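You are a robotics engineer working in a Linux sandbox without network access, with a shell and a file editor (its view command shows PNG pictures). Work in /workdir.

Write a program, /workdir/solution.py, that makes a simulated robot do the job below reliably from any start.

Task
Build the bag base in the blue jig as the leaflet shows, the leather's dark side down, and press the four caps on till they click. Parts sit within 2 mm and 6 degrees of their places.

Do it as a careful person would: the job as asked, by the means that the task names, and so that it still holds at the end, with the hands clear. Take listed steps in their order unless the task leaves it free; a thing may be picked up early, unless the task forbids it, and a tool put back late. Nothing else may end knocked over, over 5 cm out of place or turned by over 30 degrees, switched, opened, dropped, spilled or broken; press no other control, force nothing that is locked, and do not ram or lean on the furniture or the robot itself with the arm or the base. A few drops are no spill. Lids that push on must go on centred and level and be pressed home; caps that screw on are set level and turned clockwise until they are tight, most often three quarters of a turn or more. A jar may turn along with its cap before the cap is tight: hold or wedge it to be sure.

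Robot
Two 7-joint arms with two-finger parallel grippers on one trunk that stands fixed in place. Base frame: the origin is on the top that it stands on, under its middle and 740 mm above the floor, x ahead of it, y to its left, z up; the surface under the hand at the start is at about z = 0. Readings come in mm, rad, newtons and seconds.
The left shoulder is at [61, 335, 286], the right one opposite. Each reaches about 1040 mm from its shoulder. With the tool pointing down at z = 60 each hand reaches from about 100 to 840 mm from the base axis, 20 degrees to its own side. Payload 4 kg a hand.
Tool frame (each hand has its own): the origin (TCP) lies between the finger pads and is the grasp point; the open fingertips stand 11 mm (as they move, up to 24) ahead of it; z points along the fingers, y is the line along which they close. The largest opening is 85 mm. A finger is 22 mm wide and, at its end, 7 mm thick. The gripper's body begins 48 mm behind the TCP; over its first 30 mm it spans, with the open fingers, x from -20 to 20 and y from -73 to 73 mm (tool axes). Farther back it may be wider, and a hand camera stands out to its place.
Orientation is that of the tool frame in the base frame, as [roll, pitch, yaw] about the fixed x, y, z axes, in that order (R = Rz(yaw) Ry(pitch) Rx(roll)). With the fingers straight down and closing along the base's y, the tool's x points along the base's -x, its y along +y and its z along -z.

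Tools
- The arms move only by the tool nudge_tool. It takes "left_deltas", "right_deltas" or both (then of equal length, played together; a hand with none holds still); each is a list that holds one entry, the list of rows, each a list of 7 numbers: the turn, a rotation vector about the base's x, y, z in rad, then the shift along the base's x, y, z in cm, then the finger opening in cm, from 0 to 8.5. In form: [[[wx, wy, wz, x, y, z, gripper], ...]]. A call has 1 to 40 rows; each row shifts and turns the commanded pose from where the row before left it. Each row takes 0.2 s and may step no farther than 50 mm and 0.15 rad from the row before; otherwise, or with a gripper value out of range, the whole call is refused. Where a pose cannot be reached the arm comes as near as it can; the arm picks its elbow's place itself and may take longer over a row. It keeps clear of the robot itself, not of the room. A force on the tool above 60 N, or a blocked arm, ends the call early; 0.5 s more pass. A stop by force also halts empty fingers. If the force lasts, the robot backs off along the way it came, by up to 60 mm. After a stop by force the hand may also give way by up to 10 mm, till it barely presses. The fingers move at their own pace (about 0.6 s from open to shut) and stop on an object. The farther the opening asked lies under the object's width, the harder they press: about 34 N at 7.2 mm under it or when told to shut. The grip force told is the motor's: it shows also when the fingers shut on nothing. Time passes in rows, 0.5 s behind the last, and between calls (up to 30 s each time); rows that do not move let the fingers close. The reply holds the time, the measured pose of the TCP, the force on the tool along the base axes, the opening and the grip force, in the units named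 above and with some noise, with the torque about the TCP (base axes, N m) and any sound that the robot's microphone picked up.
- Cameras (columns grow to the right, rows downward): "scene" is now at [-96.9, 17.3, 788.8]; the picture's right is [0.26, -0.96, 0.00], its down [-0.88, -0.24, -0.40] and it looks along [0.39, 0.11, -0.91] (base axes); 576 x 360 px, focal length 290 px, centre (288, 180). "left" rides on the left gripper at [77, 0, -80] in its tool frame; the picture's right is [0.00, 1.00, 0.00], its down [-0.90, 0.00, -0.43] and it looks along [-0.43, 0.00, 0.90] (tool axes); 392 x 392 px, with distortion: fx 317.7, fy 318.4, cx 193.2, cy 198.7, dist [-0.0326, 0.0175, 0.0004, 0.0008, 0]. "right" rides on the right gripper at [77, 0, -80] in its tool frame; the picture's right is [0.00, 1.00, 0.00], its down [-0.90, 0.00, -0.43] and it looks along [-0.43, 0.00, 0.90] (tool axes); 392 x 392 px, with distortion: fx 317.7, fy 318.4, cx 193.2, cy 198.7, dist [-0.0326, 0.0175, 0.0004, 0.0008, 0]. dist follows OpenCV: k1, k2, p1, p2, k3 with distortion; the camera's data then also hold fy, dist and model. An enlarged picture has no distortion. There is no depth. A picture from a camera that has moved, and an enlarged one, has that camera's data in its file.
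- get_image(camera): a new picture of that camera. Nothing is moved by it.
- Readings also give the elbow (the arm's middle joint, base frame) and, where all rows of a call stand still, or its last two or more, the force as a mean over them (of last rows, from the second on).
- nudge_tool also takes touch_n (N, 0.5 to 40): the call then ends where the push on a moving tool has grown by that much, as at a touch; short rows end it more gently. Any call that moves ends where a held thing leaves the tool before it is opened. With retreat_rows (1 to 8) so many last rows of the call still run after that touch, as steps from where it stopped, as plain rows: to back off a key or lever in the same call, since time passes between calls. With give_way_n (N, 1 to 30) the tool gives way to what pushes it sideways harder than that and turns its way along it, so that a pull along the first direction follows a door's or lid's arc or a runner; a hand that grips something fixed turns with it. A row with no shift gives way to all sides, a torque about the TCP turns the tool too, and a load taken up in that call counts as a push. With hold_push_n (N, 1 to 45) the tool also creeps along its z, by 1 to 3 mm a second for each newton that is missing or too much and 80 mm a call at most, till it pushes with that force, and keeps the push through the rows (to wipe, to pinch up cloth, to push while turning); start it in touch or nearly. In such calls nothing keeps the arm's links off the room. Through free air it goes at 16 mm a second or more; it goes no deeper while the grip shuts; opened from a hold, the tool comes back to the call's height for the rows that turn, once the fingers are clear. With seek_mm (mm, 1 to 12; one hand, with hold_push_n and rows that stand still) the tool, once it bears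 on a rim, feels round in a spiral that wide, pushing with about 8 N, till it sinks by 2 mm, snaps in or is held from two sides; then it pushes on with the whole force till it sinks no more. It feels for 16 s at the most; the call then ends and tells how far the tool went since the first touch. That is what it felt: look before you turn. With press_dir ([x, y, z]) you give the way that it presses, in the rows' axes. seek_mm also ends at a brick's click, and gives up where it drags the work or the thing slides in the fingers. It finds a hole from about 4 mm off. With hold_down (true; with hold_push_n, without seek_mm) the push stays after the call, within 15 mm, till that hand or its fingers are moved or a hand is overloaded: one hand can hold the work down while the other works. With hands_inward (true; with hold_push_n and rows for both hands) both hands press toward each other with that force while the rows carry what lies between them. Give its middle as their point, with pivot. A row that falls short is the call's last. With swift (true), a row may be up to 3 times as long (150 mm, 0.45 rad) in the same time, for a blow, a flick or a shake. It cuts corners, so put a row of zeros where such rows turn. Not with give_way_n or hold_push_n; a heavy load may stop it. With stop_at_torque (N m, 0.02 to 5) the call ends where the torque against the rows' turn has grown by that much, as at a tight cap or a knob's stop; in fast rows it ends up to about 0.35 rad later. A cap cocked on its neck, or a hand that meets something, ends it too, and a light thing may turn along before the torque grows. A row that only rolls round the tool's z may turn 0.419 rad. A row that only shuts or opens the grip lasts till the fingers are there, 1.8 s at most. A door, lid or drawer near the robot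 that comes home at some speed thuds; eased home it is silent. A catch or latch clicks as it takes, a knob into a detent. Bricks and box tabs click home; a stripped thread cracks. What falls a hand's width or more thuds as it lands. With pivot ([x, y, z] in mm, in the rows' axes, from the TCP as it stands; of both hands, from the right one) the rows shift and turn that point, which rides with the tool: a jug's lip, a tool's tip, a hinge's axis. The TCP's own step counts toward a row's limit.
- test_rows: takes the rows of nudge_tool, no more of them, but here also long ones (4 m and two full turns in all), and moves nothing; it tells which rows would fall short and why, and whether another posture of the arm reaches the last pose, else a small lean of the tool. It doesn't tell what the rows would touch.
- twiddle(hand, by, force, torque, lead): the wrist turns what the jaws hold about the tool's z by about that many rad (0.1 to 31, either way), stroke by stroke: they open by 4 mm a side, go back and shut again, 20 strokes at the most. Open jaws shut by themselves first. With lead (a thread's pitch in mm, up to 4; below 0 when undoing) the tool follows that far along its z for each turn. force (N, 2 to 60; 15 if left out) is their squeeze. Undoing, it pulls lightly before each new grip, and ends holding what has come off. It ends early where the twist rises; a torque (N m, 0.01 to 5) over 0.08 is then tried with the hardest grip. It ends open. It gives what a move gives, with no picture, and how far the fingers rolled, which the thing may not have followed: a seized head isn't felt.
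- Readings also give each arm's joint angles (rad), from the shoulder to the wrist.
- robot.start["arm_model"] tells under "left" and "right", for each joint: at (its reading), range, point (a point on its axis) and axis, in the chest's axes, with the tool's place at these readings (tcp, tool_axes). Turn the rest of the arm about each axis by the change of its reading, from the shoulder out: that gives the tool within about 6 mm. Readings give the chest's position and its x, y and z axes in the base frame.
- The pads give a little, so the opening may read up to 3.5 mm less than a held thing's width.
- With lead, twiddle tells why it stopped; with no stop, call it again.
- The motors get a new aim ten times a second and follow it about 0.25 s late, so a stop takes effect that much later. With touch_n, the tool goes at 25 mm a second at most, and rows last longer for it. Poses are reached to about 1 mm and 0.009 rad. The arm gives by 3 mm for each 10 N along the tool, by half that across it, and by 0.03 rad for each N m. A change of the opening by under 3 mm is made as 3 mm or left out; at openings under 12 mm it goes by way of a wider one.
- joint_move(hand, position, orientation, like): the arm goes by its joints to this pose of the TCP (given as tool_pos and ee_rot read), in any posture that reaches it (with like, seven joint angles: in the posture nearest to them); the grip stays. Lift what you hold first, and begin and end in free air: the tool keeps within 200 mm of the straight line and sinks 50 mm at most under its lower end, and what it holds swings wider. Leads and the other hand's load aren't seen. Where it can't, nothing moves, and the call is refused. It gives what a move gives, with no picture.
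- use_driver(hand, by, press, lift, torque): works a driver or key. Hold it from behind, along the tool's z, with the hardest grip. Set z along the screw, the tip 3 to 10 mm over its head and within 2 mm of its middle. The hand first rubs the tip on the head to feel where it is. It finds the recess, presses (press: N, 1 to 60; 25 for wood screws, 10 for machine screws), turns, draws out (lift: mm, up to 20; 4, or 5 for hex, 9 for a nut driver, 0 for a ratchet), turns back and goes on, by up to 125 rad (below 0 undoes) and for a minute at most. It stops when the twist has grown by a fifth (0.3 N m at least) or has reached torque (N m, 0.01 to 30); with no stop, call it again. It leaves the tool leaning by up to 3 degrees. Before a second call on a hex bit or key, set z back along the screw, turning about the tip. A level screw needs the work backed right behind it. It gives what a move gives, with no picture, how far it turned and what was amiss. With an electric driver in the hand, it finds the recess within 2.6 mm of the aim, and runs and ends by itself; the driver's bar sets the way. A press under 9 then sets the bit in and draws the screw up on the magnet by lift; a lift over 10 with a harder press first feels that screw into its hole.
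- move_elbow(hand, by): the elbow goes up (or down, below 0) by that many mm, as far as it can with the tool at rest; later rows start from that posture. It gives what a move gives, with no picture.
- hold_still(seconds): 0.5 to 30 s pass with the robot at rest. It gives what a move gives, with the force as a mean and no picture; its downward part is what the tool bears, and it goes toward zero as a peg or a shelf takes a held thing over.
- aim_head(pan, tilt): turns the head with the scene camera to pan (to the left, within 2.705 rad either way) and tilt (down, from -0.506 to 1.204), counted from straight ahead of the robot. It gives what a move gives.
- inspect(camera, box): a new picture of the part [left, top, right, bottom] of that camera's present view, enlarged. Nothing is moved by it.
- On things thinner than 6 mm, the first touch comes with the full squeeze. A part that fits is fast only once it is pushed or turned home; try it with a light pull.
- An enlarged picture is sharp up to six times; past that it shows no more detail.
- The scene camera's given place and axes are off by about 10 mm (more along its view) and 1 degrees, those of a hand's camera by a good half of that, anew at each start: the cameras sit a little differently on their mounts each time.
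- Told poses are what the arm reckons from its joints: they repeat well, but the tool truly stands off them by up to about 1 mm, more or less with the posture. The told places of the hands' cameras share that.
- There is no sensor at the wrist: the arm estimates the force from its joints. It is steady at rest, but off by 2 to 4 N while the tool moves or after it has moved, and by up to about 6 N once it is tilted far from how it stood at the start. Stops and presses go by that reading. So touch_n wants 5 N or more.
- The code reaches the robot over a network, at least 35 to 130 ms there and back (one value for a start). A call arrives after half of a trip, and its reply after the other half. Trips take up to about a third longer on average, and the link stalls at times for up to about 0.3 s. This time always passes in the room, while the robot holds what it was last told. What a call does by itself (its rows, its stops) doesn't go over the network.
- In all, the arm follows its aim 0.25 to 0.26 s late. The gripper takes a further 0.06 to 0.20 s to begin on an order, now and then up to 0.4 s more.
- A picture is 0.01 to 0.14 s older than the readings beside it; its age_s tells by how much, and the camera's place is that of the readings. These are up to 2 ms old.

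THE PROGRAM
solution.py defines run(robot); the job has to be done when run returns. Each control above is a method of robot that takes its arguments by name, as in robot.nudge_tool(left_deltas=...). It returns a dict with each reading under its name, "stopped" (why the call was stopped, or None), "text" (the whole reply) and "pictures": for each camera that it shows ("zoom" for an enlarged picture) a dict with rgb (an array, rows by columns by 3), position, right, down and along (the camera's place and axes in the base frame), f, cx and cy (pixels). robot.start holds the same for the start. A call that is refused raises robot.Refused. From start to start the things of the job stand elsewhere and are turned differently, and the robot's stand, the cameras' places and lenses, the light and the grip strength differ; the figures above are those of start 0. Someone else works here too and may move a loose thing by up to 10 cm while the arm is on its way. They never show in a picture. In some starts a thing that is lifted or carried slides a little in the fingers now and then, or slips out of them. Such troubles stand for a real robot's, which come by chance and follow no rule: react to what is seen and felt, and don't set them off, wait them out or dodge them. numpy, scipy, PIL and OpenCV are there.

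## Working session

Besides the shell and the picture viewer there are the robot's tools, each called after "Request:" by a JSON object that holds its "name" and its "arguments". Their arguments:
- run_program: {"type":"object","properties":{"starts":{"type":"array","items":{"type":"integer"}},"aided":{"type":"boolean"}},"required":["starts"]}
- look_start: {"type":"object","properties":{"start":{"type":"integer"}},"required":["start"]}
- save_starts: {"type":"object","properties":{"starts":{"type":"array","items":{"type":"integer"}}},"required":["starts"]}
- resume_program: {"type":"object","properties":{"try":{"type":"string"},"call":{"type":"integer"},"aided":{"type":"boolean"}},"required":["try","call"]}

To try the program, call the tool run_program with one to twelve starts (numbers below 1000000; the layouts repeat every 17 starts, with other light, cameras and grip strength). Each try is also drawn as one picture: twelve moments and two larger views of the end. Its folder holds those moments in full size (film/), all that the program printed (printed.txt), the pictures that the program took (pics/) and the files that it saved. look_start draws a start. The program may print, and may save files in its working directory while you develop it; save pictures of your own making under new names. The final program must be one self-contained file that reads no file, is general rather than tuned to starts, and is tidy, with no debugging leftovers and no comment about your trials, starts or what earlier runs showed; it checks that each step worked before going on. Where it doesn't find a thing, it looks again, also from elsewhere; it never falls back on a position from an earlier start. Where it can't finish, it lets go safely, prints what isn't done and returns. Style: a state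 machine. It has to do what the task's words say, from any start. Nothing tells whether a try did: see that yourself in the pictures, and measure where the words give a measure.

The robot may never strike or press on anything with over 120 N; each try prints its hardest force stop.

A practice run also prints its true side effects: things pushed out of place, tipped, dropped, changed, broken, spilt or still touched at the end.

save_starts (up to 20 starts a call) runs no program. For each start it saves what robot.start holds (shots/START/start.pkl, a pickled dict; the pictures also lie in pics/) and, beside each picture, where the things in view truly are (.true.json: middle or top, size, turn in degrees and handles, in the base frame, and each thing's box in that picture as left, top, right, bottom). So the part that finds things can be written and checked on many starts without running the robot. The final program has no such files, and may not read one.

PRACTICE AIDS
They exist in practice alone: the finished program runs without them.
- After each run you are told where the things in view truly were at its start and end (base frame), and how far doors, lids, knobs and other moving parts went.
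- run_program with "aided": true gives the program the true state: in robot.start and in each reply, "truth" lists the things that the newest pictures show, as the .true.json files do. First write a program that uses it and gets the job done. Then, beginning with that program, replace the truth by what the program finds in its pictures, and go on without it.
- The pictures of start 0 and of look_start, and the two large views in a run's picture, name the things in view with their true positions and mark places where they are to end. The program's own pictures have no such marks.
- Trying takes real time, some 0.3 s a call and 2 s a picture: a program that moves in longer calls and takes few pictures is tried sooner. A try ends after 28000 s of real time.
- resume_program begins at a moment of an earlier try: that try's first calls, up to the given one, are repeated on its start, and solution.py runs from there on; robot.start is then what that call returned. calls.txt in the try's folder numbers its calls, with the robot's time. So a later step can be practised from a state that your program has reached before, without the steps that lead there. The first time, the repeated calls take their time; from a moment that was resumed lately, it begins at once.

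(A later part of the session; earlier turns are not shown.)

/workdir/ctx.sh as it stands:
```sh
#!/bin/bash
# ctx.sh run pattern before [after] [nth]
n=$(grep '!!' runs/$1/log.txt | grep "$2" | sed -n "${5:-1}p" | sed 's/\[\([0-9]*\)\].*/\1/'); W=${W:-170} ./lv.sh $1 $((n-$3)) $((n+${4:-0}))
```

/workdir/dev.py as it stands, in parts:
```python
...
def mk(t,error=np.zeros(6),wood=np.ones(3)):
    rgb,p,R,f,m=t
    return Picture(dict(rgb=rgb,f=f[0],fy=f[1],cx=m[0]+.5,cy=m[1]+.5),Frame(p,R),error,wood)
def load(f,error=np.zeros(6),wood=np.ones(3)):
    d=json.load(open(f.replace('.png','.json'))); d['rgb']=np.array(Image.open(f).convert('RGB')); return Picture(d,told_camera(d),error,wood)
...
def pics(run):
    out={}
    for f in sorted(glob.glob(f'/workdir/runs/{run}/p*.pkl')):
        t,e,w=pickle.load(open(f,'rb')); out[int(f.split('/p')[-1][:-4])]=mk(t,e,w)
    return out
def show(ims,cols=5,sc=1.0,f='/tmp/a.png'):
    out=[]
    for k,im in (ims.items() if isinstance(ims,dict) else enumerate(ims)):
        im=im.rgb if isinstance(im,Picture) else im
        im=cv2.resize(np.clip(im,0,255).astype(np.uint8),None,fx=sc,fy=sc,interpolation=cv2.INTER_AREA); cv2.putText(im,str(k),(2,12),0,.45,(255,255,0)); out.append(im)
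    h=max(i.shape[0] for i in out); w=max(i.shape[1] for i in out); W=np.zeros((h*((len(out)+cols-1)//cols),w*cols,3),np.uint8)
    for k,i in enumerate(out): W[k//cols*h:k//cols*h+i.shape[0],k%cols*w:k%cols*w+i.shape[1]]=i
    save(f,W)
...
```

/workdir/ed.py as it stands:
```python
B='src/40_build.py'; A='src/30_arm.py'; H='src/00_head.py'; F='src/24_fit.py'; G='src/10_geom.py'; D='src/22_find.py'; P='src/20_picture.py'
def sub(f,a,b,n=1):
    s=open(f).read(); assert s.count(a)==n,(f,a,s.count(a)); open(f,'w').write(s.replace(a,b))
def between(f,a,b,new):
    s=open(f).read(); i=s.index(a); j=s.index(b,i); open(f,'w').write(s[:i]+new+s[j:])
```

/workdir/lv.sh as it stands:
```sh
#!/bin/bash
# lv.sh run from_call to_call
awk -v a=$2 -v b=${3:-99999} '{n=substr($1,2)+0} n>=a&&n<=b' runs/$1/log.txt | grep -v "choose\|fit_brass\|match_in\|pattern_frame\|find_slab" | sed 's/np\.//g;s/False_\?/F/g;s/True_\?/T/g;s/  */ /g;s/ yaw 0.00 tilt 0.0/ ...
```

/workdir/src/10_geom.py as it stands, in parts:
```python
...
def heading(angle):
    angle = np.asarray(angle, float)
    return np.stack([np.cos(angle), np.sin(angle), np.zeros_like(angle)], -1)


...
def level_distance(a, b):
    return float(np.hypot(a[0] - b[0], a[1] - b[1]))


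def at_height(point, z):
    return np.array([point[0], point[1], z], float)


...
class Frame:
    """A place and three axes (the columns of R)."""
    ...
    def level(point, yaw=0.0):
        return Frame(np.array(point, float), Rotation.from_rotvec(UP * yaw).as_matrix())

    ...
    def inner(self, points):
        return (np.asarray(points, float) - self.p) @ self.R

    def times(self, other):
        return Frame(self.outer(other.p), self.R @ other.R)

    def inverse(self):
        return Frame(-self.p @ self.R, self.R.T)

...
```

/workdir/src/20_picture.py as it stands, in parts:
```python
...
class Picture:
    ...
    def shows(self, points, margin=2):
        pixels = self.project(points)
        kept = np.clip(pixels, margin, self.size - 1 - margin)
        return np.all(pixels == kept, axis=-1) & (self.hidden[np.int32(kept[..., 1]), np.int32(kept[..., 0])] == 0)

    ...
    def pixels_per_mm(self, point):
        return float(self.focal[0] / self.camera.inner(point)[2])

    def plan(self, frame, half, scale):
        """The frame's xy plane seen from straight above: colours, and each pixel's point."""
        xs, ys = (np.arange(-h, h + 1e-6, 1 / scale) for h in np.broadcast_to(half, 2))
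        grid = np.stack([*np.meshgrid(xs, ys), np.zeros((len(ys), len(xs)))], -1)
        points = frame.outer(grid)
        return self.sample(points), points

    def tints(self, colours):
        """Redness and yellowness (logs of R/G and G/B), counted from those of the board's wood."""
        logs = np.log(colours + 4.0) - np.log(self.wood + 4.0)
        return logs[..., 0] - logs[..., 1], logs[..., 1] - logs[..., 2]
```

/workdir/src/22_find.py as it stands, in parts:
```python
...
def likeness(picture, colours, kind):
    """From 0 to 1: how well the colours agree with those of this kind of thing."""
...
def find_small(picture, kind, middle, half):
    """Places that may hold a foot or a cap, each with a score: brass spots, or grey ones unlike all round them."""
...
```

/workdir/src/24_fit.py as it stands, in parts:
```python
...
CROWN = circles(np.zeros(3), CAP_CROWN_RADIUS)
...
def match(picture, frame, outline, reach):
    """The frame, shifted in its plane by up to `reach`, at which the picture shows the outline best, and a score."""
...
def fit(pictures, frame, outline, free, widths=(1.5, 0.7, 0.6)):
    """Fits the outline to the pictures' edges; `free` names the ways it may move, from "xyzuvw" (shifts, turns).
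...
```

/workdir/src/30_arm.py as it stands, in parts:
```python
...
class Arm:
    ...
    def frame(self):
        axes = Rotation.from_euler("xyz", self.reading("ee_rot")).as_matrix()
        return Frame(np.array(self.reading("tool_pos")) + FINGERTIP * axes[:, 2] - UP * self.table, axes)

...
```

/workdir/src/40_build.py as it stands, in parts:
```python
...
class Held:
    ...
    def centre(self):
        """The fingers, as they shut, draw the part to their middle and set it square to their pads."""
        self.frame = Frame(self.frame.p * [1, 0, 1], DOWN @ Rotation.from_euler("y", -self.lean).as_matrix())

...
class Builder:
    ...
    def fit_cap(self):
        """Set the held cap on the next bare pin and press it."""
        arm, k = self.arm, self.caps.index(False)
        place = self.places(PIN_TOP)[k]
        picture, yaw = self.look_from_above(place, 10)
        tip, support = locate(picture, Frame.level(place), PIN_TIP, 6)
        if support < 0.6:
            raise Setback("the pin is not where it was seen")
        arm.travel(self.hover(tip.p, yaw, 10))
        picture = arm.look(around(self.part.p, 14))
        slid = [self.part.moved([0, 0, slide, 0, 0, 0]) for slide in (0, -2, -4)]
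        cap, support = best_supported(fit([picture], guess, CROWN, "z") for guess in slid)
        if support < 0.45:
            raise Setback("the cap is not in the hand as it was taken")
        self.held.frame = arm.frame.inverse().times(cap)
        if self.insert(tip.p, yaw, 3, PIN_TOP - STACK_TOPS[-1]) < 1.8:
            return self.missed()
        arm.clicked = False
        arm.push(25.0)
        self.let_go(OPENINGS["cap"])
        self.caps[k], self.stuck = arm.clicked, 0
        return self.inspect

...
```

View /tmp/a.png

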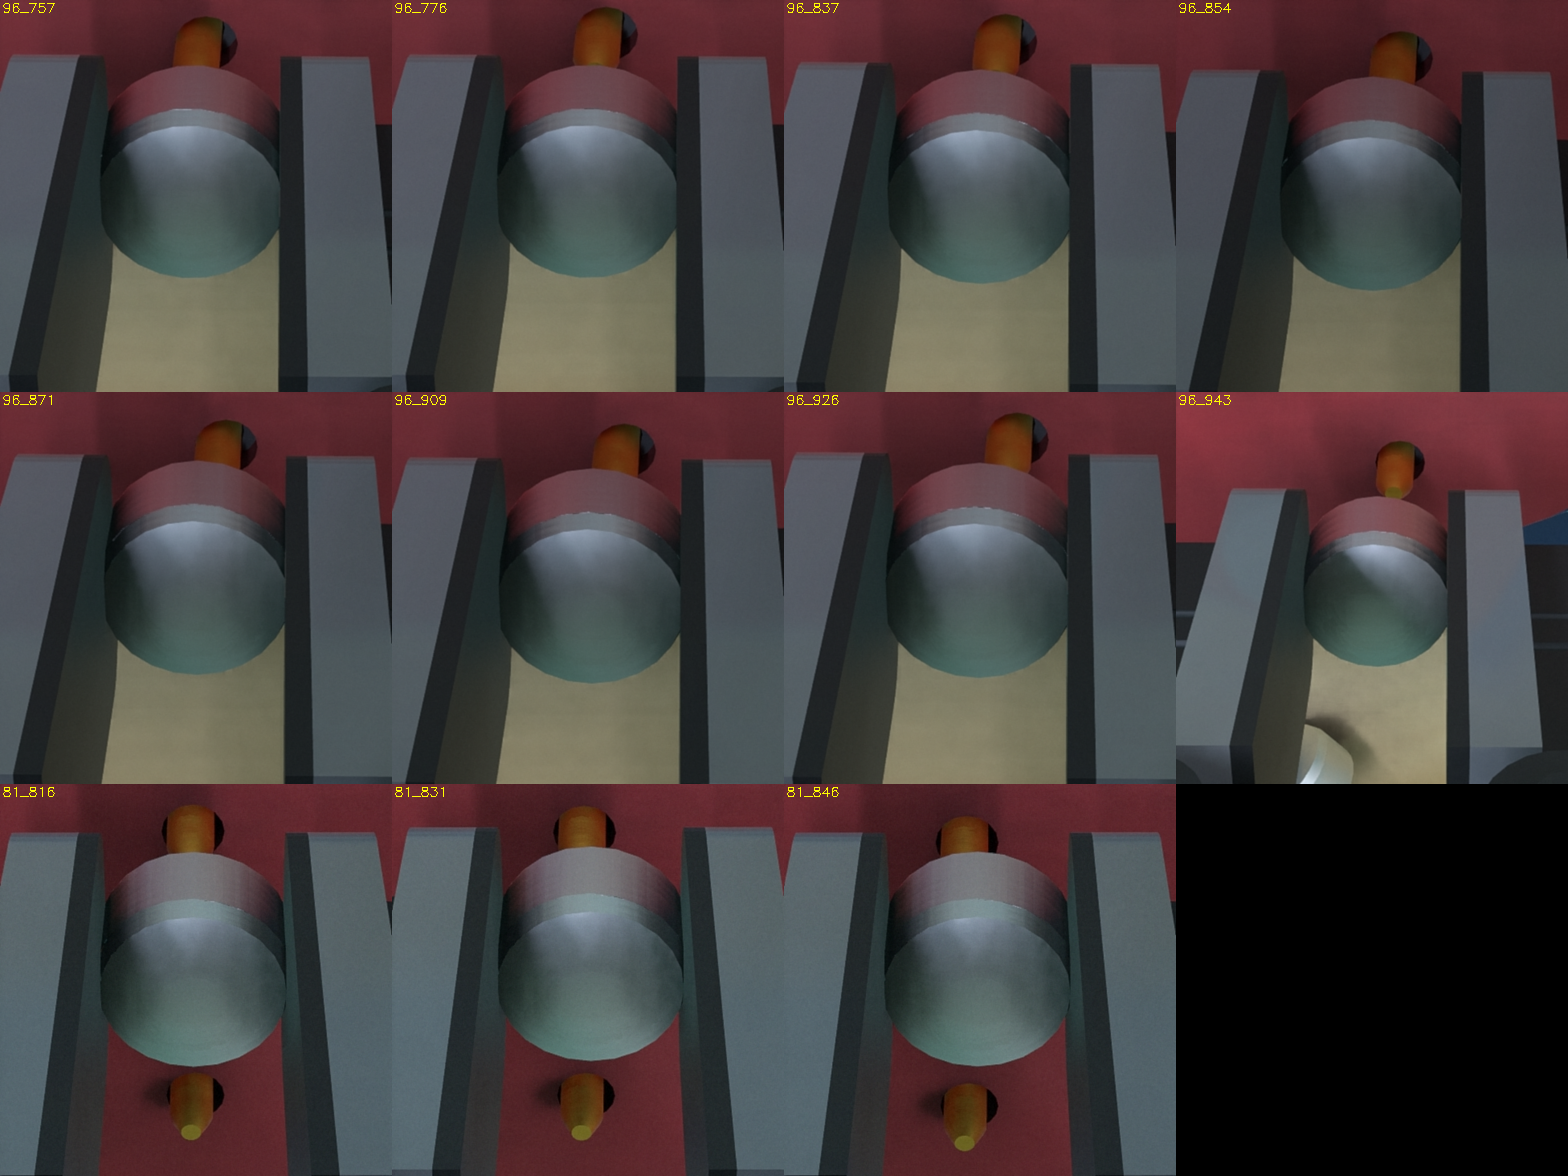

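```bash
cd /workdir && cat > t_cap.py <<'E'
from dev import *
import re,sys
for run in sys.argv[1:]:
  L=open(f'runs/{run}/log.txt').read().split('\n'); st=''
  for i,l in enumerate(L):
    if '] ==' in l: st=l
    m=re.match(r'\[(\d+)\]\s+best_supported -> \(F\(\[(.*?)\] yaw (\S+) tilt (\S+)\), (\S+)\)',l)
    if m and 'fit_cap' in st:
        t,e,w=pickle.load(open(f'runs/{run}/p{int(m[1]):04d}.pkl','rb')); p=mk(t,e,w)
        g=Frame.level(np.array(m[2].split(),float),np.radians(float(m[3])))
        out=[]
        for free in ('z','yz','xyz'):
            f,s=fit([p],g,CROWN,free); out.append(f'{free} {g.inner(f.p)} {s:.2f}')
        print(run[-3:],m[1],m[5],*out)
E
python t_cap.py 048_start96 046_start81 048_start91 048_start100| sed 's/  */ /g'
```

```text
t96 569 0.88 z [ 0. 0. -0.] 0.79 yz [-0. 0.05 0.01] 0.77 xyz [ 0.49 0.07 -0.66] 0.85
t96 757 0.37 z [0. 0. 0.02] 0.31 yz [-0. -0.49 -0.05] 0.90 xyz [ 0.05 -0.5 -0.13] 0.90
t96 776 0.37 z [0. 0. 0.04] 0.31 yz [ 0. -0.49 -0.06] 0.85 xyz [-0.02 -0.49 -0.03] 0.85
t96 837 0.37 z [0. 0. 0.01] 0.31 yz [-0. -0.47 -0.06] 0.92 xyz [ 0.06 -0.48 -0.14] 0.94
t96 854 0.37 z [0. 0. 0.01] 0.31 yz [ 0. -0.48 -0.05] 0.90 xyz [ 0.05 -0.48 -0.12] 0.90
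t96 871 0.35 z [0. 0. 0.01] 0.33 yz [-0. -0.48 -0.06] 0.88 xyz [-0.08 -0.47 0.05] 0.88
t96 909 0.37 z [0. 0. 0.05] 0.35 yz [ 0. -0.45 -0.04] 0.79 xyz [ 0.45 -0.48 -0.63] 0.88
t96 926 0.37 z [0. 0. 0.02] 0.38 yz [ 0. -0.44 -0.05] 0.83 xyz [ 0.4 -0.47 -0.58] 0.88
t96 943 0.33 z [0. 0. 0.01] 0.31 yz [ 0. -0.48 -0.09] 0.73 xyz [ 0.41 -0.5 -0.63] 0.81
t96 1052 0.80 z [ 0. 0. -0.01] 0.79 yz [0. 0.07 0. ] 0.79 xyz [ 1.34 0.1 -1.21] 0.88
t96 1087 0.78 z [0. 0. 0.] 0.73 yz [-0. 0.09 0.01] 0.77 xyz [ 0.29 0.09 -0.4 ] 0.77
t96 1148 0.84 z [ 0. 0. -0.] 0.77 yz [-0. 0.06 -0. ] 0.77 xyz [ 0.63 0.06 -0.86] 0.79
t81 816 0.41 z [0. 0. 0.01] 0.35 yz [ 0. -0.38 0.02] 0.83 xyz [-0. -0.38 0.02] 0.83
t81 831 0.40 z [0. 0. 0.01] 0.33 yz [ 0. -0.38 0.03] 0.73 xyz [ 0.05 -0.38 -0.04] 0.75
t81 846 0.44 z [0. 0. 0.] 0.38 yz [ 0. -0.38 0.03] 0.85 xyz [-0.01 -0.38 0.05] 0.85
t81 885 0.55 z [0. 0. 0.] 0.52 yz [-0. -0.32 -0.06] 0.71 xyz [-0.32 -0.31 0.31] 0.71
t81 923 0.45 z [0. 0. 0.01] 0.42 yz [-0. -0.32 0.03] 0.81 xyz [ 0.24 -0.33 -0.27] 0.85
t81 1014 0.58 z [ 0. 0. -0.] 0.60 yz [-0. -0.31 -0.03] 0.90 xyz [-0.15 -0.3 0.18] 0.90
t81 1048 0.60 z [0. 0. 0.03] 0.52 yz [-0. -0.34 0.01] 0.81 xyz [ 0.22 -0.35 -0.25] 0.81
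t91 573 0.76 z [ 0. 0. -0.] 0.71 yz [ 0. -0.21 -0.01] 0.79 xyz [-0.27 -0.19 0.31] 0.75
t91 752 0.66 z [ 0. 0. -0.01] 0.69 yz [-0. -0.2 -0.01] 0.79 xyz [-0.11 -0.2 0.12] 0.81
t91 794 0.73 z [0. 0. 0.] 0.73 yz [-0. -0.18 0.01] 0.77 xyz [-0.25 -0.17 0.31] 0.77
t91 828 0.78 z [ 0. 0. -0.01] 0.73 yz [ 0. -0.22 -0.02] 0.88 xyz [-0.2 -0.21 0.22] 0.88
100 734 0.74 z [0. 0. 0.] 0.67 yz [-0. -0.23 -0.02] 0.83 xyz [-0.24 -0.24 0.22] 0.83
100 769 0.80 z [0. 0. 0.] 0.75 yz [ 0. -0.21 -0.01] 0.79 xyz [-0.18 -0.22 0.18] 0.79
100 850 0.71 z [ 0. 0. -0.] 0.69 yz [-0. -0.22 -0.01] 0.81 xyz [-0.25 -0.23 0.24] 0.81
100 934 0.81 z [ 0. 0. -0.] 0.75 yz [-0. -0.21 -0.01] 0.73 xyz [ 0.23 -0.19 -0.25] 0.75
```

```bash
cd /workdir && cat > e18.py <<'E'
from ed import *
sub(B,'''fit([picture], guess, CROWN, "z")''','''fit([picture], guess, CROWN, "yz")''')
sub(B,'''        self.held.frame = arm.frame.inverse().times(cap)
''','''        self.held.frame = arm.frame.inverse().times(cap)
        self.held.centre()
''')
E
python e18.py; grep "SHORT\|!!\|measure_foot\|DROP\|== shove\|== set_down\|== sweep" runs/048_start94/log.txt | sed 's/  */ /g' | cut -c1-260 | head -70
```

```text
[107] measure_foot -> F([ 204.8 -376.86 18. ] yaw 0.00 tilt 0.0)
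[118] DROP 54 59 [269.92 2.51 70. 0.21 -0.01 0. ]
[120] !! Setback forced drop
[152] measure_foot -> F([ 297.68 -205.82 18. ] yaw 0.00 tilt 0.0)
[186] measure_foot -> F([349.51 2.58 14.92] yaw 177.94 tilt 112.8)
[195] == set_down left 249.7 1 0 0 F([-11.02 -0. -5.82] yaw 0.00 tilt 67.2)
[201] SHORT [320. -29.47 40.66 4.71 1.05 0. ] [ 1.19 -1.63 9.42 0.02 -0.02 0.02] ['left hand out of reach, approached as far as the arm can: row 2 (row 2: joint 6 at its end (1 is at the shoulder); short by 10.0 mm and 0.017 rad)']
[201] !! Setback the left arm fell short
[204] == set_down left 262.3 1 0 0 F([-11.02 -0. -5.82] yaw 0.00 tilt 67.2)
[212] SHORT [320. -29.47 40.66 4.71 1.05 0. ] [ 0.61 -1.03 5.49 0.01 -0.01 0.01] ['left hand out of reach, approached as far as the arm can: row 2 (row 2: joint 6 at its end (1 is at the shoulder); short by 6.0 mm and 0.017 rad)']
[212] !! Setback the left arm fell short
[215] SHORT [320.61 -30.5 70. 4.72 1.04 0.01] [ 0.38 -2.04 -3.14 0. -0.02 0.01] ['left hand out of reach, approached as far as the arm can: row 2 (row 2: joint 6 at its end (1 is at the shoulder); short by 3.0 mm and 0.017 rad)']
[215] == set_down left 274.9 1 0 0 F([-11.02 -0. -5.82] yaw 0.00 tilt 67.2)
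[223] SHORT [320. -29.47 40.66 4.71 1.05 0. ] [ 0.23 -1.57 4.62 0. -0.01 0. ] ['left hand out of reach, approached as far as the arm can: row 1 (row 1: joint 6 at its end (1 is at the shoulder); short by 5.0 mm and 0.017 rad)']
[223] !! Setback the left arm fell short
[226] == set_down left 286.5 1 0 0 F([-11.02 -0. -5.82] yaw 0.00 tilt 67.2)
[239] SHORT [320. -29.47 70. 4.71 1.05 0. ] [ 0.54 -1.54 -19.23 0. -0.02 0.01] ['left hand out of reach, approached as far as the arm can: row 2 (row 2: joint 6 at its end (1 is at the shoulder); short by 9.0 mm and 0.017 rad)']
[239] !! Setback the left arm fell short
[278] measure_foot -> F([319.35 -47.62 18. ] yaw 0.00 tilt 0.0)
[287] DROP 11 19 [308.26 -24.17 70. 0.32 0. -0. ]
[289] !! Setback forced drop
[324] measure_foot -> F([307.51 -25.8 18. ] yaw 0.00 tilt 0.0)
[334] !! Setback the left arm was stopped: stopped in row 4 (left hand): the held thing left the tool; the commanded pose is now the measured one
[367] measure_foot -> F([303.24 26.56 18. ] yaw 0.00 tilt 0.0)
[398] measure_foot -> F([ 115.61 -189.45 7.73] yaw -178.87 tilt 89.7)
[406] !! Setback the fingers missed the foot
[441] measure_foot -> F([ 116.08 -157.23 5.76] yaw 0.62 tilt 94.6)
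[449] == set_down left 552.5 2 0 0 F([-12.58 0. -5.26] yaw 0.00 tilt 85.4)
[457] SHORT [320. -29.18 42.3 4.71 1.05 0. ] [-0.02 -1.09 9.35 -0. -0.01 0.01] ['left hand out of reach, approached as far as the arm can: row 2 (row 2: joint 6 at its end (1 is at the shoulder); short by 10.0 mm and 0.017 rad)']
[457] !! Setback the left arm fell short
[459] == set_down left 570.6 2 0 0 F([-12.58 0. -5.26] yaw 0.00 tilt 85.4)
[472] SHORT [320. -29.18 70. 4.71 1.05 0. ] [ 1.56 -1.31 -19.49 0.01 -0.02 0.02] ['left hand out of reach, approached as far as the arm can: row 2 (row 2: joint 6 at its end (1 is at the shoulder); short by 9.0 mm and 0.017 rad)']
[472] !! Setback the left arm fell short
[503] == sweep left 624.4 2 0 0 
[575] measure_foot -> F([319.17 -46.36 18. ] yaw 0.00 tilt 0.0)
[583] DROP 2 40 [319.84 -45.33 47.74 -4.19 0. 0.01]
[585] !! Setback forced drop
[618] measure_foot -> F([318.86 -46.27 18. ] yaw 0.00 tilt 0.0)
[662] measure_foot -> F([ 41.65 -196.78 6.72] yaw -176.55 tilt 88.9)
[670] !! Setback the fingers missed the foot
[707] measure_foot -> F([ 48.16 -200.39 5.15] yaw -10.97 tilt 93.9)
[718] !! Setback the fingers missed the foot
[756] measure_foot -> F([ 50.66 -203.8 7.13] yaw 156.52 tilt 88.6)
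[756] == shove left 947.7 3 0 0 
[791] == sweep left 1006.6 3 0 0 
[866] measure_foot -> F([ 50.31 -222.81 6.58] yaw -26.52 tilt 95.2)
[880] !! Setback the fingers missed the foot
[925] measure_foot -> F([ 41.26 -233.55 5.04] yaw -69.63 tilt 90.2)
[941] !! Setback the fingers met something beside the foot
[983] measure_foot -> F([ 41.14 -233.74 5.23] yaw -69.61 tilt 92.2)
[997] !! Setback the fingers met something beside the foot
[1038] measure_foot -> F([ 41.07 -233.7 8.02] yaw -69.53 tilt 91.2)
[1038] == shove right 1289.3 3 0 0 
[1067] SHORT [ 39.63 -232.35 80. 4.19 0. 0. ] [ 0.81 2.24 -10.2 0. 0. -0. ] ['left hand out of reach, approached as far as the arm can: row 1 (row 1: the arm would meet the other arm; short by 10.0 mm and 0.0 rad)']
[1067] !! Setback the left arm fell short
[1073] SHORT [ 40.45 -230.12 310. 4.19 0. -0. ] [ -0.2 -0.1 -239.2 0. 0. 0. ] ['left hand out of reach, approached as far as the arm can: row 1 (row 1: the arm would meet the other arm; short by 20.0 mm and 0.0 rad)']
[1091] == sweep left 1368.9 3 0 0 
[1172] measure_foot -> F([ 25.78 -246.39 7.79] yaw -77.07 tilt 99.3)
[1180] == set_down left 1492.7 3 0 0 F([-13.68 -0. 2.72] yaw 180.00 tilt 103.4)
[1205] measure_foot -> F([320.48 17.5 18. ] yaw 0.00 tilt 0.0)
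[1378] DROP 16 48 [ 281.34 -207.68 70. -0.39 0.2 -0. ]
[1380] !! Setback forced drop
[1422] DROP 24 39 [272.6 -72.49 70. -0.44 0. 0. ]
[1424] !! Setback forced drop
[1466] DROP 23 42 [ 280.38 -103.98 70. -0.26 0. -0. ]
[1468] !! Setback forced drop
[1615] !! Setback the cap is not where it was seen
[1644] !! Setback the cap is not where it was seen
[1673] !! Setback the cap is not where it was seen
[1696] == sweep right 2088.1 4 3 3 
```

```bash
cd /workdir && for n in 1 2 3 4; do W=170 ./ctx.sh 048_start94 "missed the foot" 14 0 $n | grep "truth\|measure\|settle\|feel\|grip\|== grasp"; echo; done; for r in runs/048_* runs/046_*; do grep -H "measure_foot" $r/log.txt | grep -v "tilt 0.0\|None" | sed 's/  */ /g;s/runs.//;s/.log.txt//' ; done | wc -l; grep -c "missed the foot\|beside the foot" runs/048_*/log.txt runs/046_*/log.txt | grep -v ":0"
```

```text
[398] measure_foot -> F([ 115.61 -189.45 7.73] yaw -178.87 tilt 89.7)
[398] == grasp left 488.6 2 0 0 
[404] settle 2 [ 99.52 -189.77 35.08 0.42 0. -0.25] [ 0.11 -0.03 0.46 2.81 0. 0.41]
[405] feel [ 100.13 -190.93 3.55] F [ 99.03 -190.01 3.44 0.42 0. -0.25] [-2.2, 1.1, 0.4] 13.5
[406] grip (0.0,) 0.0 35.8

[662] measure_foot -> F([ 41.65 -196.78 6.72] yaw -176.55 tilt 88.9)
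[662] == grasp left 823.3 3 0 0 
[668] settle 1 [ 25.58 -197.75 38.11 -0.34 -0.4 0. ] [-0.08 -0.29 -0.51 -1.73 -0. -0.41]
[669] feel [ 25.58 -197.75 4.83] F [ 25.09 -197.57 4.99 -0.34 -0.4 -0. ] [-1.4, 1.0, 2.7] 13.5
[670] grip (0.0,) 0.0 31.3

[707] measure_foot -> F([ 48.16 -200.39 5.15] yaw -10.97 tilt 93.9)
[707] == grasp left 880.6 3 0 0 
[716] settle 4 [ 34.18 -197.68 36.85 -0.39 -0.4 0. ] [-0.48 0.22 -0.18 0.85 2. -0.59]
[717] feel [ 34.76 -198.18 2.12] F [ 33.8 -198.05 4.88 -0.39 -0.4 -0. ] [-0.6, 1.7, 6.0] 14.0
[718] grip (0.0,) 0.0 31.8

[866] measure_foot -> F([ 50.31 -222.81 6.58] yaw -26.52 tilt 95.2)
[866] == grasp right 1099.5 3 0 0 
[877] settle 5 [ 36. -215.66 36.38 -0.86 -0.4 0. ] [ 0.07 -0.34 0.32 -1.7 -0. 0.41]
[878] feel [ 36.08 -215.06 3.27] T [ 36.37 -215.65 4.48 -0.86 -0.4 0. ] [-1.5, 0.2, 3.5] 13.5
[880] grip (0.0,) 0.0 35.1

24
runs/048_start94/log.txt:6
runs/046_start82/log.txt:1
runs/046_start84/log.txt:1
runs/046_start88/log.txt:1
```

```bash
cd /workdir && grep "^\[[0-9]*\] {" runs/048_start94/log.txt | head -8 | sed "s/.*'foot': \(.*\), 'cap.*/\1/"; for r in runs/04[1368]_start*; do s=${r##*start}; echo "$((s%17)) $s $(grep -m1 "^\[[0-9]*\] {" $r/log.txt | sed "s/.*'foot': \(.*\), 'cap.*/\1/;s/\.0//g")"; done | sort -n | awk '{if(c[$1]++<2)print}'
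```

```text
[[193.0, -371.0], [282.0, -204.0], [109.0, -187.0], [108.0, -156.0]]
[[298.0, -205.0], [344.0, -3.0], [125.0, -188.0], [124.0, -156.0]]
[[318.0, -51.0], [125.0, -188.0], [124.0, -156.0]]
[[306.0, -30.0], [125.0, -188.0], [124.0, -156.0]]
[[302.0, 20.0], [125.0, -188.0], [124.0, -156.0]]
[[124.0, -156.0], [54.0, -194.0]]
[[318.0, -50.0], [54.0, -194.0]]
[[318.0, -50.0], [54.0, -194.0]]
0 102 [[345, -236], [160, -160], [165, -105], [93, -60]]
0 51 [[341, -235], [89, -60], [161, -103], [155, -158]]
1 52 [[193, -351], [192, -192], [398, -197], [115, -133]]
1 86 [[208, -363], [206, -200], [418, -205], [126, -139]]
2 53 [[231, -316], [368, -263], [158, -246], [128, -160]]
2 87 [[243, -321], [379, -272], [173, -253], [144, -167]]
3 54 [[218, -92], [395, -143], [143, -33], [82, -49]]
3 88 [[188, -77], [367, -127], [111, -17]]
4 55 [[206, -312], [217, -115], [177, -97], [76, -50]]
4 89 [[210, -289], [225, -98], [185, -80], [87, -33]]
5 56 [[192, -294], [262, -242], [159, -93], [87, -172]]
5 90 [[182, -264], [249, -211], [146, -68], [77, -147]]
6 40 [[422, -280], [209, -243], [257, -202], [103, -76]]
6 57 [[373, -270], [166, -233], [214, -193], [63, -67]]
7 41 [[384, -216], [181, -232], [132, -100], [125, -45]]
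7 58 [[373, -197], [176, -216], [126, -88], [119, -34]]
8 42 [[345, -219], [140, -54], [44, -203]]
8 42 [[345, -219], [140, -54], [44, -203]]
9 43 [[214, -388], [305, -214], [125, -196], [124, -164]]
9 60 [[191, -357], [285, -186], [105, -135], [105, -168]]
10 44 [[340, -324], [215, -279], [82, -58], [102, 67]]
10 61 [[322, -328], [200, -281], [72, -58], [95, 66]]
11 45 [[304, -135], [170, -199], [133, -83], [94, -93]]
11 96 [[308, -151], [173, -214], [137, -97], [98, -107]]
12 46 [[147, -326], [281, -376], [174, -147], [40, -162]]
12 97 [[166, -336], [304, -389], [195, -153], [58, -168]]
13 47 [[162, -227], [381, -221], [136, -146], [162, -114]]
13 81 [[179, -226], [399, -223], [180, -115], [154, -146]]
14 31 [[349, -299], [134, -261], [133, 31], [66, -57]]
14 48 [[364, -284], [146, -250], [140, 45], [74, -46]]
15 100 [[337, -183], [161, 78], [182, -114], [37, -90]]
15 49 [[334, -184], [178, -116], [155, 78], [31, -91]]
16 101 [[315, -259], [139, 51], [140, -76], [151, -198]]
16 50 [[337, -286], [161, -220], [150, 45], [151, -90]]
```

```bash
cd /workdir && W=220 ./lv.sh 048_start94 1466 | grep "measure_cap\|!!\|== sweep\|leather'\|== press\|truth.*cap(39" | sed "s/.*'cap':/  sight/;s/\.0//g" | cut -c1-170 | head -50; python - <<'E'
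from dev import *
P=pics('048_start94'); pt=np.array([397,-105,5.])
ims={}
for k,p in P.items():
    if k>1590 and p.shows(pt[None],10)[0]:
        c,_=p.plan(Frame.level(pt),50,2.0); 
        sp=[(round(float(s),2),q[:2].round()) for s,q in find_small(p,'cap',at_height(pt,14),100.) if level_distance(q,pt)<20]
        ims[f'{k} {sp[0][0] if sp else 0}']=c
show(ims,cols=7)
E
```

```text
[1468] !! Setback forced drop
  sight [[294, -335], [294, -384], [278, -105], [379, -105], [139, -270], [380, -282]]} 146
[1501] measure_cap -> F([ 290.3 -336.8 234])
[1545] measure_cap -> F([ 290.42 -386.83 22.28])
[1585] measure_cap -> F([ 280.34 -103.24 16.6 ])
[1615] !! Setback the cap is not where it was seen
  sight [[379, -105], [380, -283], [139, 322], [139, -268], [380, -388], [271, -426]]} 151
[1644] !! Setback the cap is not where it was seen
  sight [[379, -105], [380, -282], [139, 322], [139, -266], [380, -388], [271, -426]]} 152
[1673] !! Setback the cap is not where it was seen
  sight [[380, -283], [139, 322], [139, -267], [380, -387], [270, -426], [379, -105]]} 150
[1696] == sweep right 2088.1 4 3 3 
[1878] !! Setback no way to reach it
  sight [[380, -283], [139, 322], [139, -268], [202, -528], [380, -387], [379, -105]]} 151
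[1911] measure_cap -> None
[1911] !! Setback the cap could not be measured
  sight [[139, -268], [139, 322], [380, -388], [202, -528], [379, -105], [380, -283]]} 150
[1948] measure_cap -> None
[1948] !! Setback the cap could not be measured
  sight [[139, 322], [380, -388], [202, -529], [379, -105], [380, -282], [271, -426]]} 149
[2000] !! SystemError call limit
```

View /tmp/a.png

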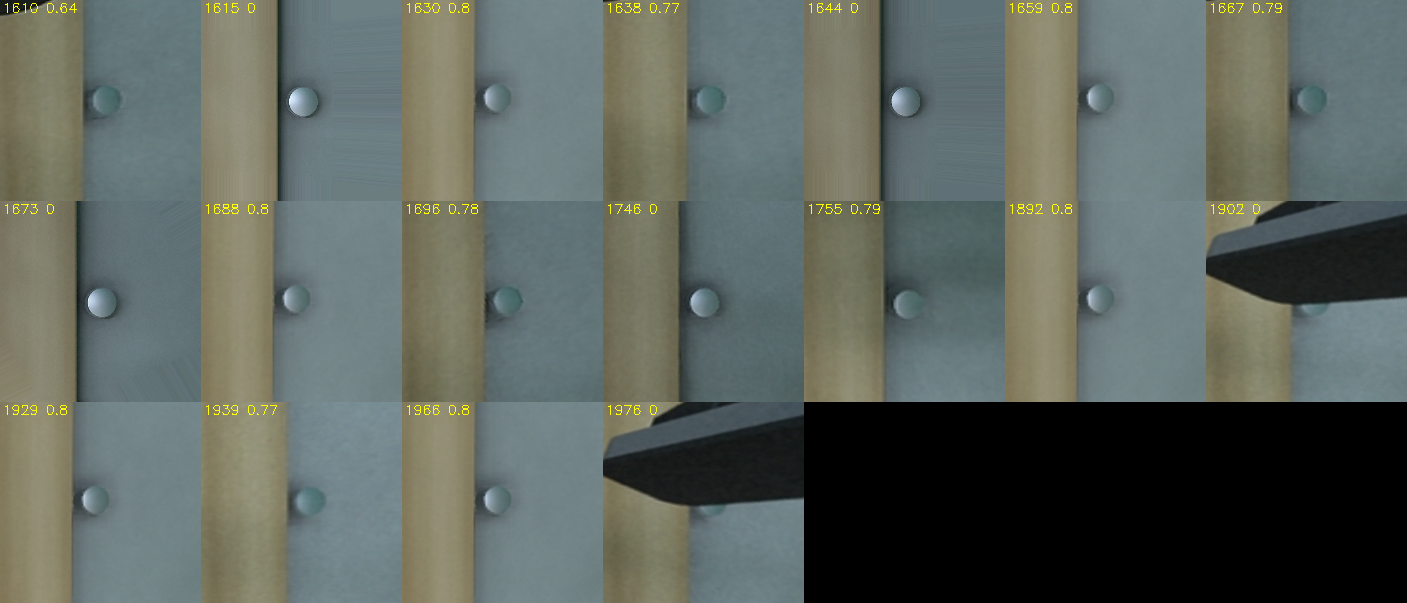

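```bash
cd /workdir && python - <<'E'
from dev import *
P=pics('048_start94'); pt=np.array([397,-105,14.])
for k in (1615,1644,1673,1746):
    picture=P[k]; middle=pt; colours, points = picture.plan(Frame.level(middle), 60, 1.0)
    blurred=lambda plan,width: cv2.GaussianBlur(np.float32(plan), (0, 0), width)
    score = blurred(likeness(picture, colours, 'cap'), 3)
    light = np.log(colours.mean(-1) + 8)
    detail = np.abs(blurred(light, 1) - blurred(light, 3))
    traits = blurred(np.dstack([*picture.tints(colours), 0.4 * light, 3 * detail]), 3.5)
    shifts = np.rint(20 * heading(np.arange(48) * np.pi / 24)[:, :2]).astype(int)
    unlike = np.min([np.linalg.norm(traits - np.roll(traits, shift, (0, 1)), axis=-1) for shift in shifts], axis=0)
    grey_round = np.median([np.roll(score, shift, (0, 1)) for shift in shifts], axis=0)
    pr = blurred(light < blurred(light, 10) - 0.3, 30) * grey_round
    s=np.tanh(6 * unlike) * np.minimum(1, 2 * score) * (1 - 0.3 * grey_round)
    w=np.s_[45:75,45:75]; i=np.unravel_index(s[w].argmax(),(30,30)); i=(i[0]+45,i[1]+45)
    print(k,points[i],s[i],'print',pr[i],'shows',picture.shows(points, 8 * picture.pixels_per_mm(middle))[i],grey_round[i])
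show({k:P[k] for k in (1615,1644,1673,1746)})
E
```

```text
1615 [ 386. -105.   14.] 0.7373195 print 0.02804446 shows True 0.6532501
1644 [ 386. -105.   14.] 0.73569894 print 0.031750154 shows True 0.65985996
1673 [ 386. -105.   14.] 0.7504988 print 0.033957295 shows True 0.65588343
1746 [ 385. -106.   14.] 0.7700471 print 0.025120467 shows True 0.6035255
```

View /tmp/a.png

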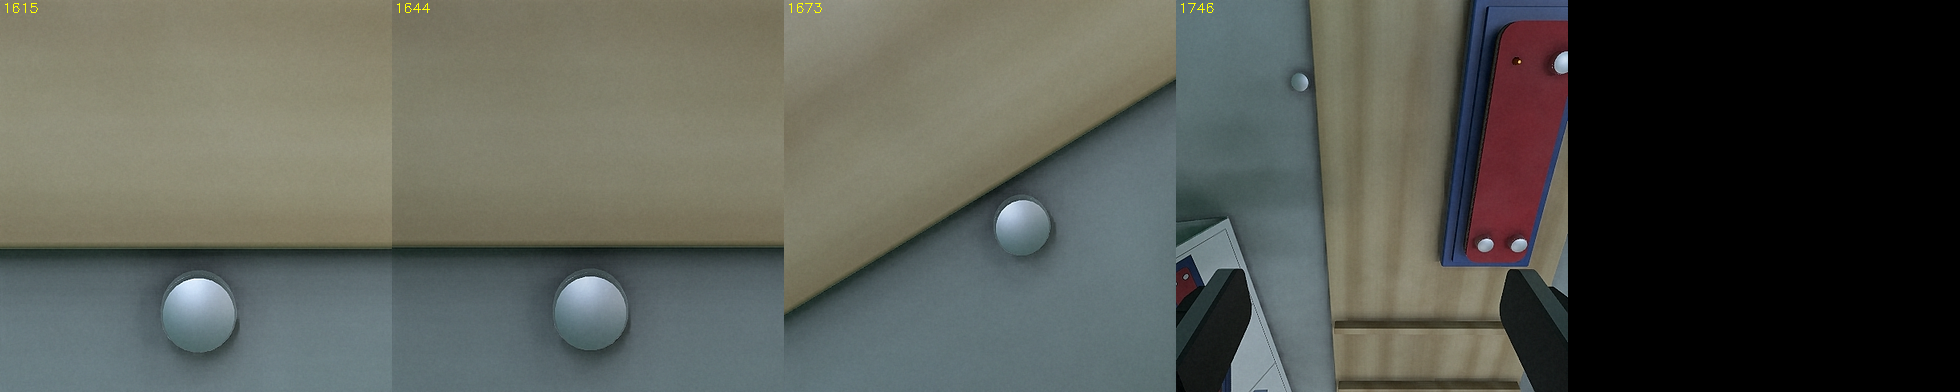

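```bash
cd /workdir && python - <<'E'
import numpy as np,glob
for r in sorted(glob.glob('runs/04[68]_start*')):
    e=np.loadtxt(r+'/elbow.txt')
    for name,c in (('L',7),('R',10)):
        m=(e[:,c]>425)&(e[:,c+2]<250)&(e[:,c+1]>100)
        if m.any(): print(r,name,e[m][:,0].astype(int)[[0,-1]],e[m][np.argmax(e[m][:,c])][c:c+3])
E
python - <<'E'
import json,glob
f=sorted(glob.glob('/workdir/shots/0/pics/*scene*.true.json'))[0]
for t in json.load(open(f)) if isinstance(json.load(open(f)),list) else json.load(open(f)).values():
    if 'leaflet' in str(t) or 'board' in str(t): print(t)
E
```

```text
runs/046_start82 R [1138 1143] [534.8 162.1 118.5]
runs/046_start85 L [1107 1111] [442.4 453.  117.7]
runs/048_start95 R [768 774] [511.6 181.7 117.6]
[{'name': 'brown leather panel', 'centre': [348.0, 323.0, 23.0], 'size': [200.0, 56.0, 4.0], 'yaw': -90.0, 'tilt': 0, 'foot_top_z': [21.0, 25.0], 'box': [197, 114, 262, 142]}, {'name': 'grey stiffener panel', 'centre': [172.0, 323.0, 23.0], 'size': [200.0, 56.0, 3.0], 'yaw': -90.0, 'tilt': 0, 'foot_top_z': [21.0, 24.0], 'box': [181, 163, 245, 195]}, {'name': 'red lining panel', 'centre': [260.0, 323.0, 23.0], 'size': [200.0, 56.0, 3.0], 'yaw': -90.0, 'tilt': 0, 'foot_top_z': [21.0, 24.0], 'box': [186, 138, 254, 168]}, {'name': 'thread spool', 'centre': [635.0, -307.0, 32.0], 'size': [42.0, 42.0, 64.0], 'yaw': -90.0, 'tilt': 0, 'foot_top_z': [0.0, 65.0], 'box': [431, 85, 454, 108]}, {'name': 'thread spool', 'centre': [650.0, -387.0, 32.0], 'size': [42.0, 42.0, 64.0], 'yaw': -90.0, 'tilt': 0, 'foot_top_z': [0.0, 65.0], 'box': [456, 86, 480, 109]}, {'name': 'bag base leaflet', 'centre': [524.0, 367.0, 133.0], 'size': [420.0, 193.0, 265.0], 'yaw': -83.0, 'tilt': 0, 'foot_top_z': [0.0, 265.0], 'box': [148, 0, 300, 116]}, {'name': 'bag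 base board', 'centre': [260.0, 53.0, 11.0], 'size': [780.0, 250.0, 21.0], 'yaw': -90.0, 'tilt': 0, 'foot_top_z': [0.0, 21.0], 'box': [178, 113, 444, 251]}, {'name': 'thread spool', 'centre': [640.0, -467.0, 32.0], 'size': [42.0, 42.0, 64.0], 'yaw': -90.0, 'tilt': 0, 'foot_top_z': [0.0, 65.0], 'box': [480, 94, 506, 117]}, {'name': 'blue base jig', 'centre': [220.0, 53.0, 19.0], 'size': [240.0, 90.0, 19.0], 'yaw': -90.0, 'tilt': 0, 'foot_top_z': [9.0, 28.0], 'box': [260, 163, 349, 212]}]
```

View /workdir/runs/046_start82/film.png

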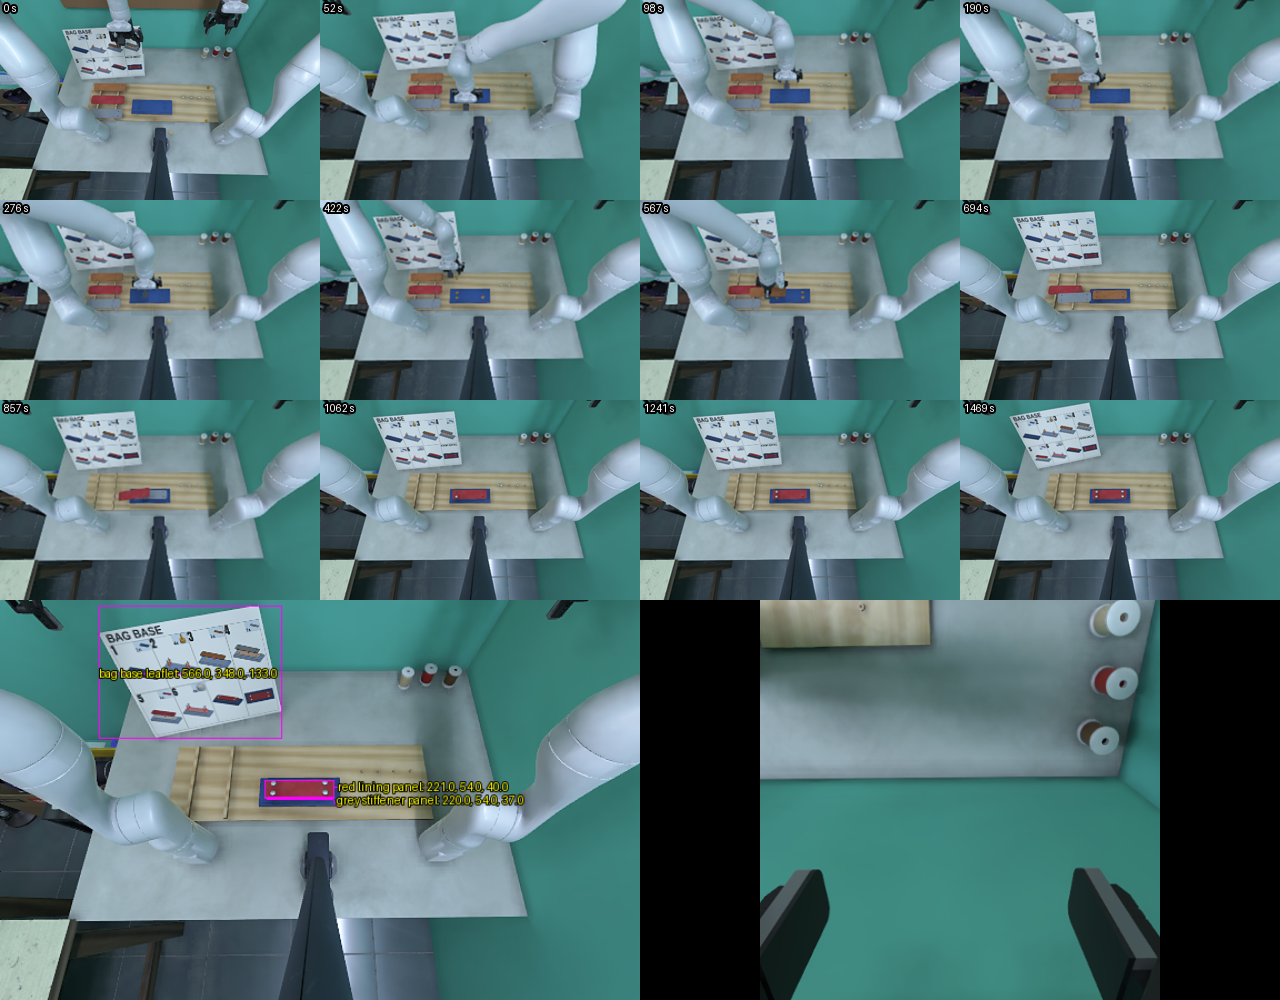

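```bash
cd /workdir && cat > t_leaf.py <<'E'
from dev import *
def survey(run,nth=0):
    fs=sorted(glob.glob(f'runs/{run}/p*.pkl')); out=[]; groups=[]
    for f in fs:
        t,e,w=pickle.load(open(f,'rb'))
        if t[0].shape[1]>500: out.append((t,e,w))
        if len(out)==8:
            groups.append(out); out=[]
            if len(groups)>max(nth,1): break
    w=groups[1][0][2]
    return [mk(t,e,w) for t,e,_ in groups[nth]]
def stitch(P,middle,half,scale):
    plan=None
    for p in P:
        c,pts=p.plan(Frame.level(middle),half,scale); s=p.shows(pts)
        plan=c*s[...,None] if plan is None else np.where(s[...,None],c,plan)
    return plan,pts
if __name__=='__main__':
    ims={}
    for s in range(91,103):
        P=survey(f'048_start{s}')
        plan,pts=stitch(P,(330,0,14),(330,560),0.4)
        ims[s]=plan
    show(ims,cols=6)
E
python t_leaf.py
```

```text
(no output)
```

View /tmp/a.png

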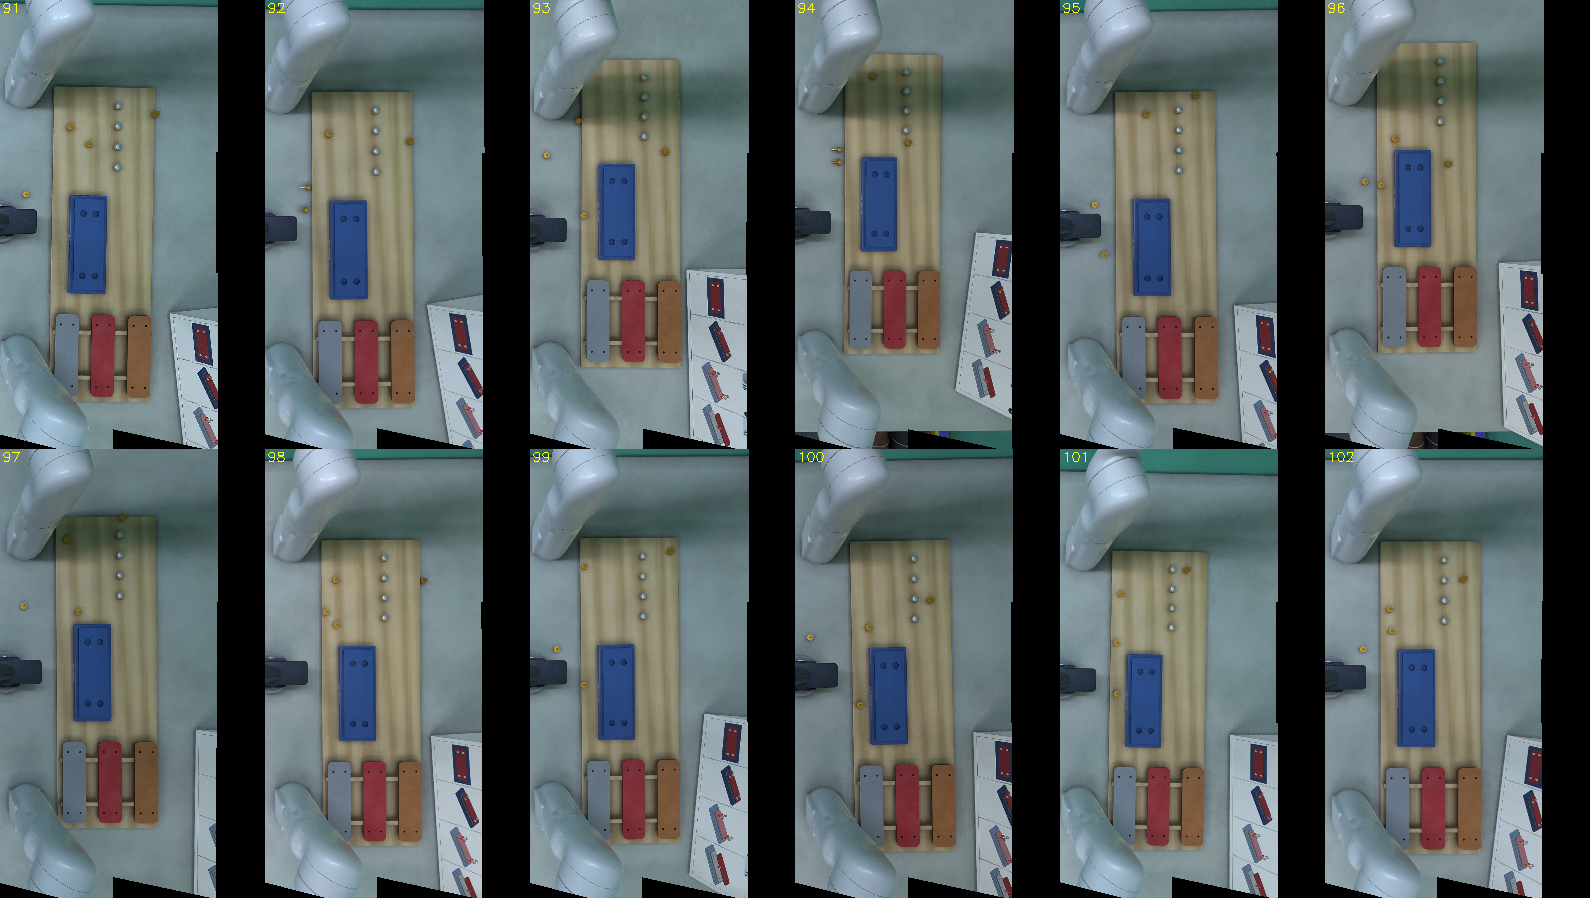

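```bash
cd /workdir && ls runs/048_start91/pics | head -8; cat > t_leaf2.py <<'E'
from dev import *
import sys
def whole(run):
    for f in sorted(glob.glob(f'runs/{run}/pics/*scene.png')):
        d=json.load(open(f.replace('.png','.json')))
        if abs(d['along'][1])<0.06 and d['along'][2]<-0.92: return load(f)
if __name__=='__main__':
    ims={}
    for s in range(91,103):
        p=whole(f'048_start{s}'); ims[s]=p
    show(ims,cols=3,sc=0.9)
E
python t_leaf2.py
```

```text
000_left.json
000_left.png
000_right.json
000_right.png
000_scene.json
000_scene.png
007_scene.json
007_scene.png
```

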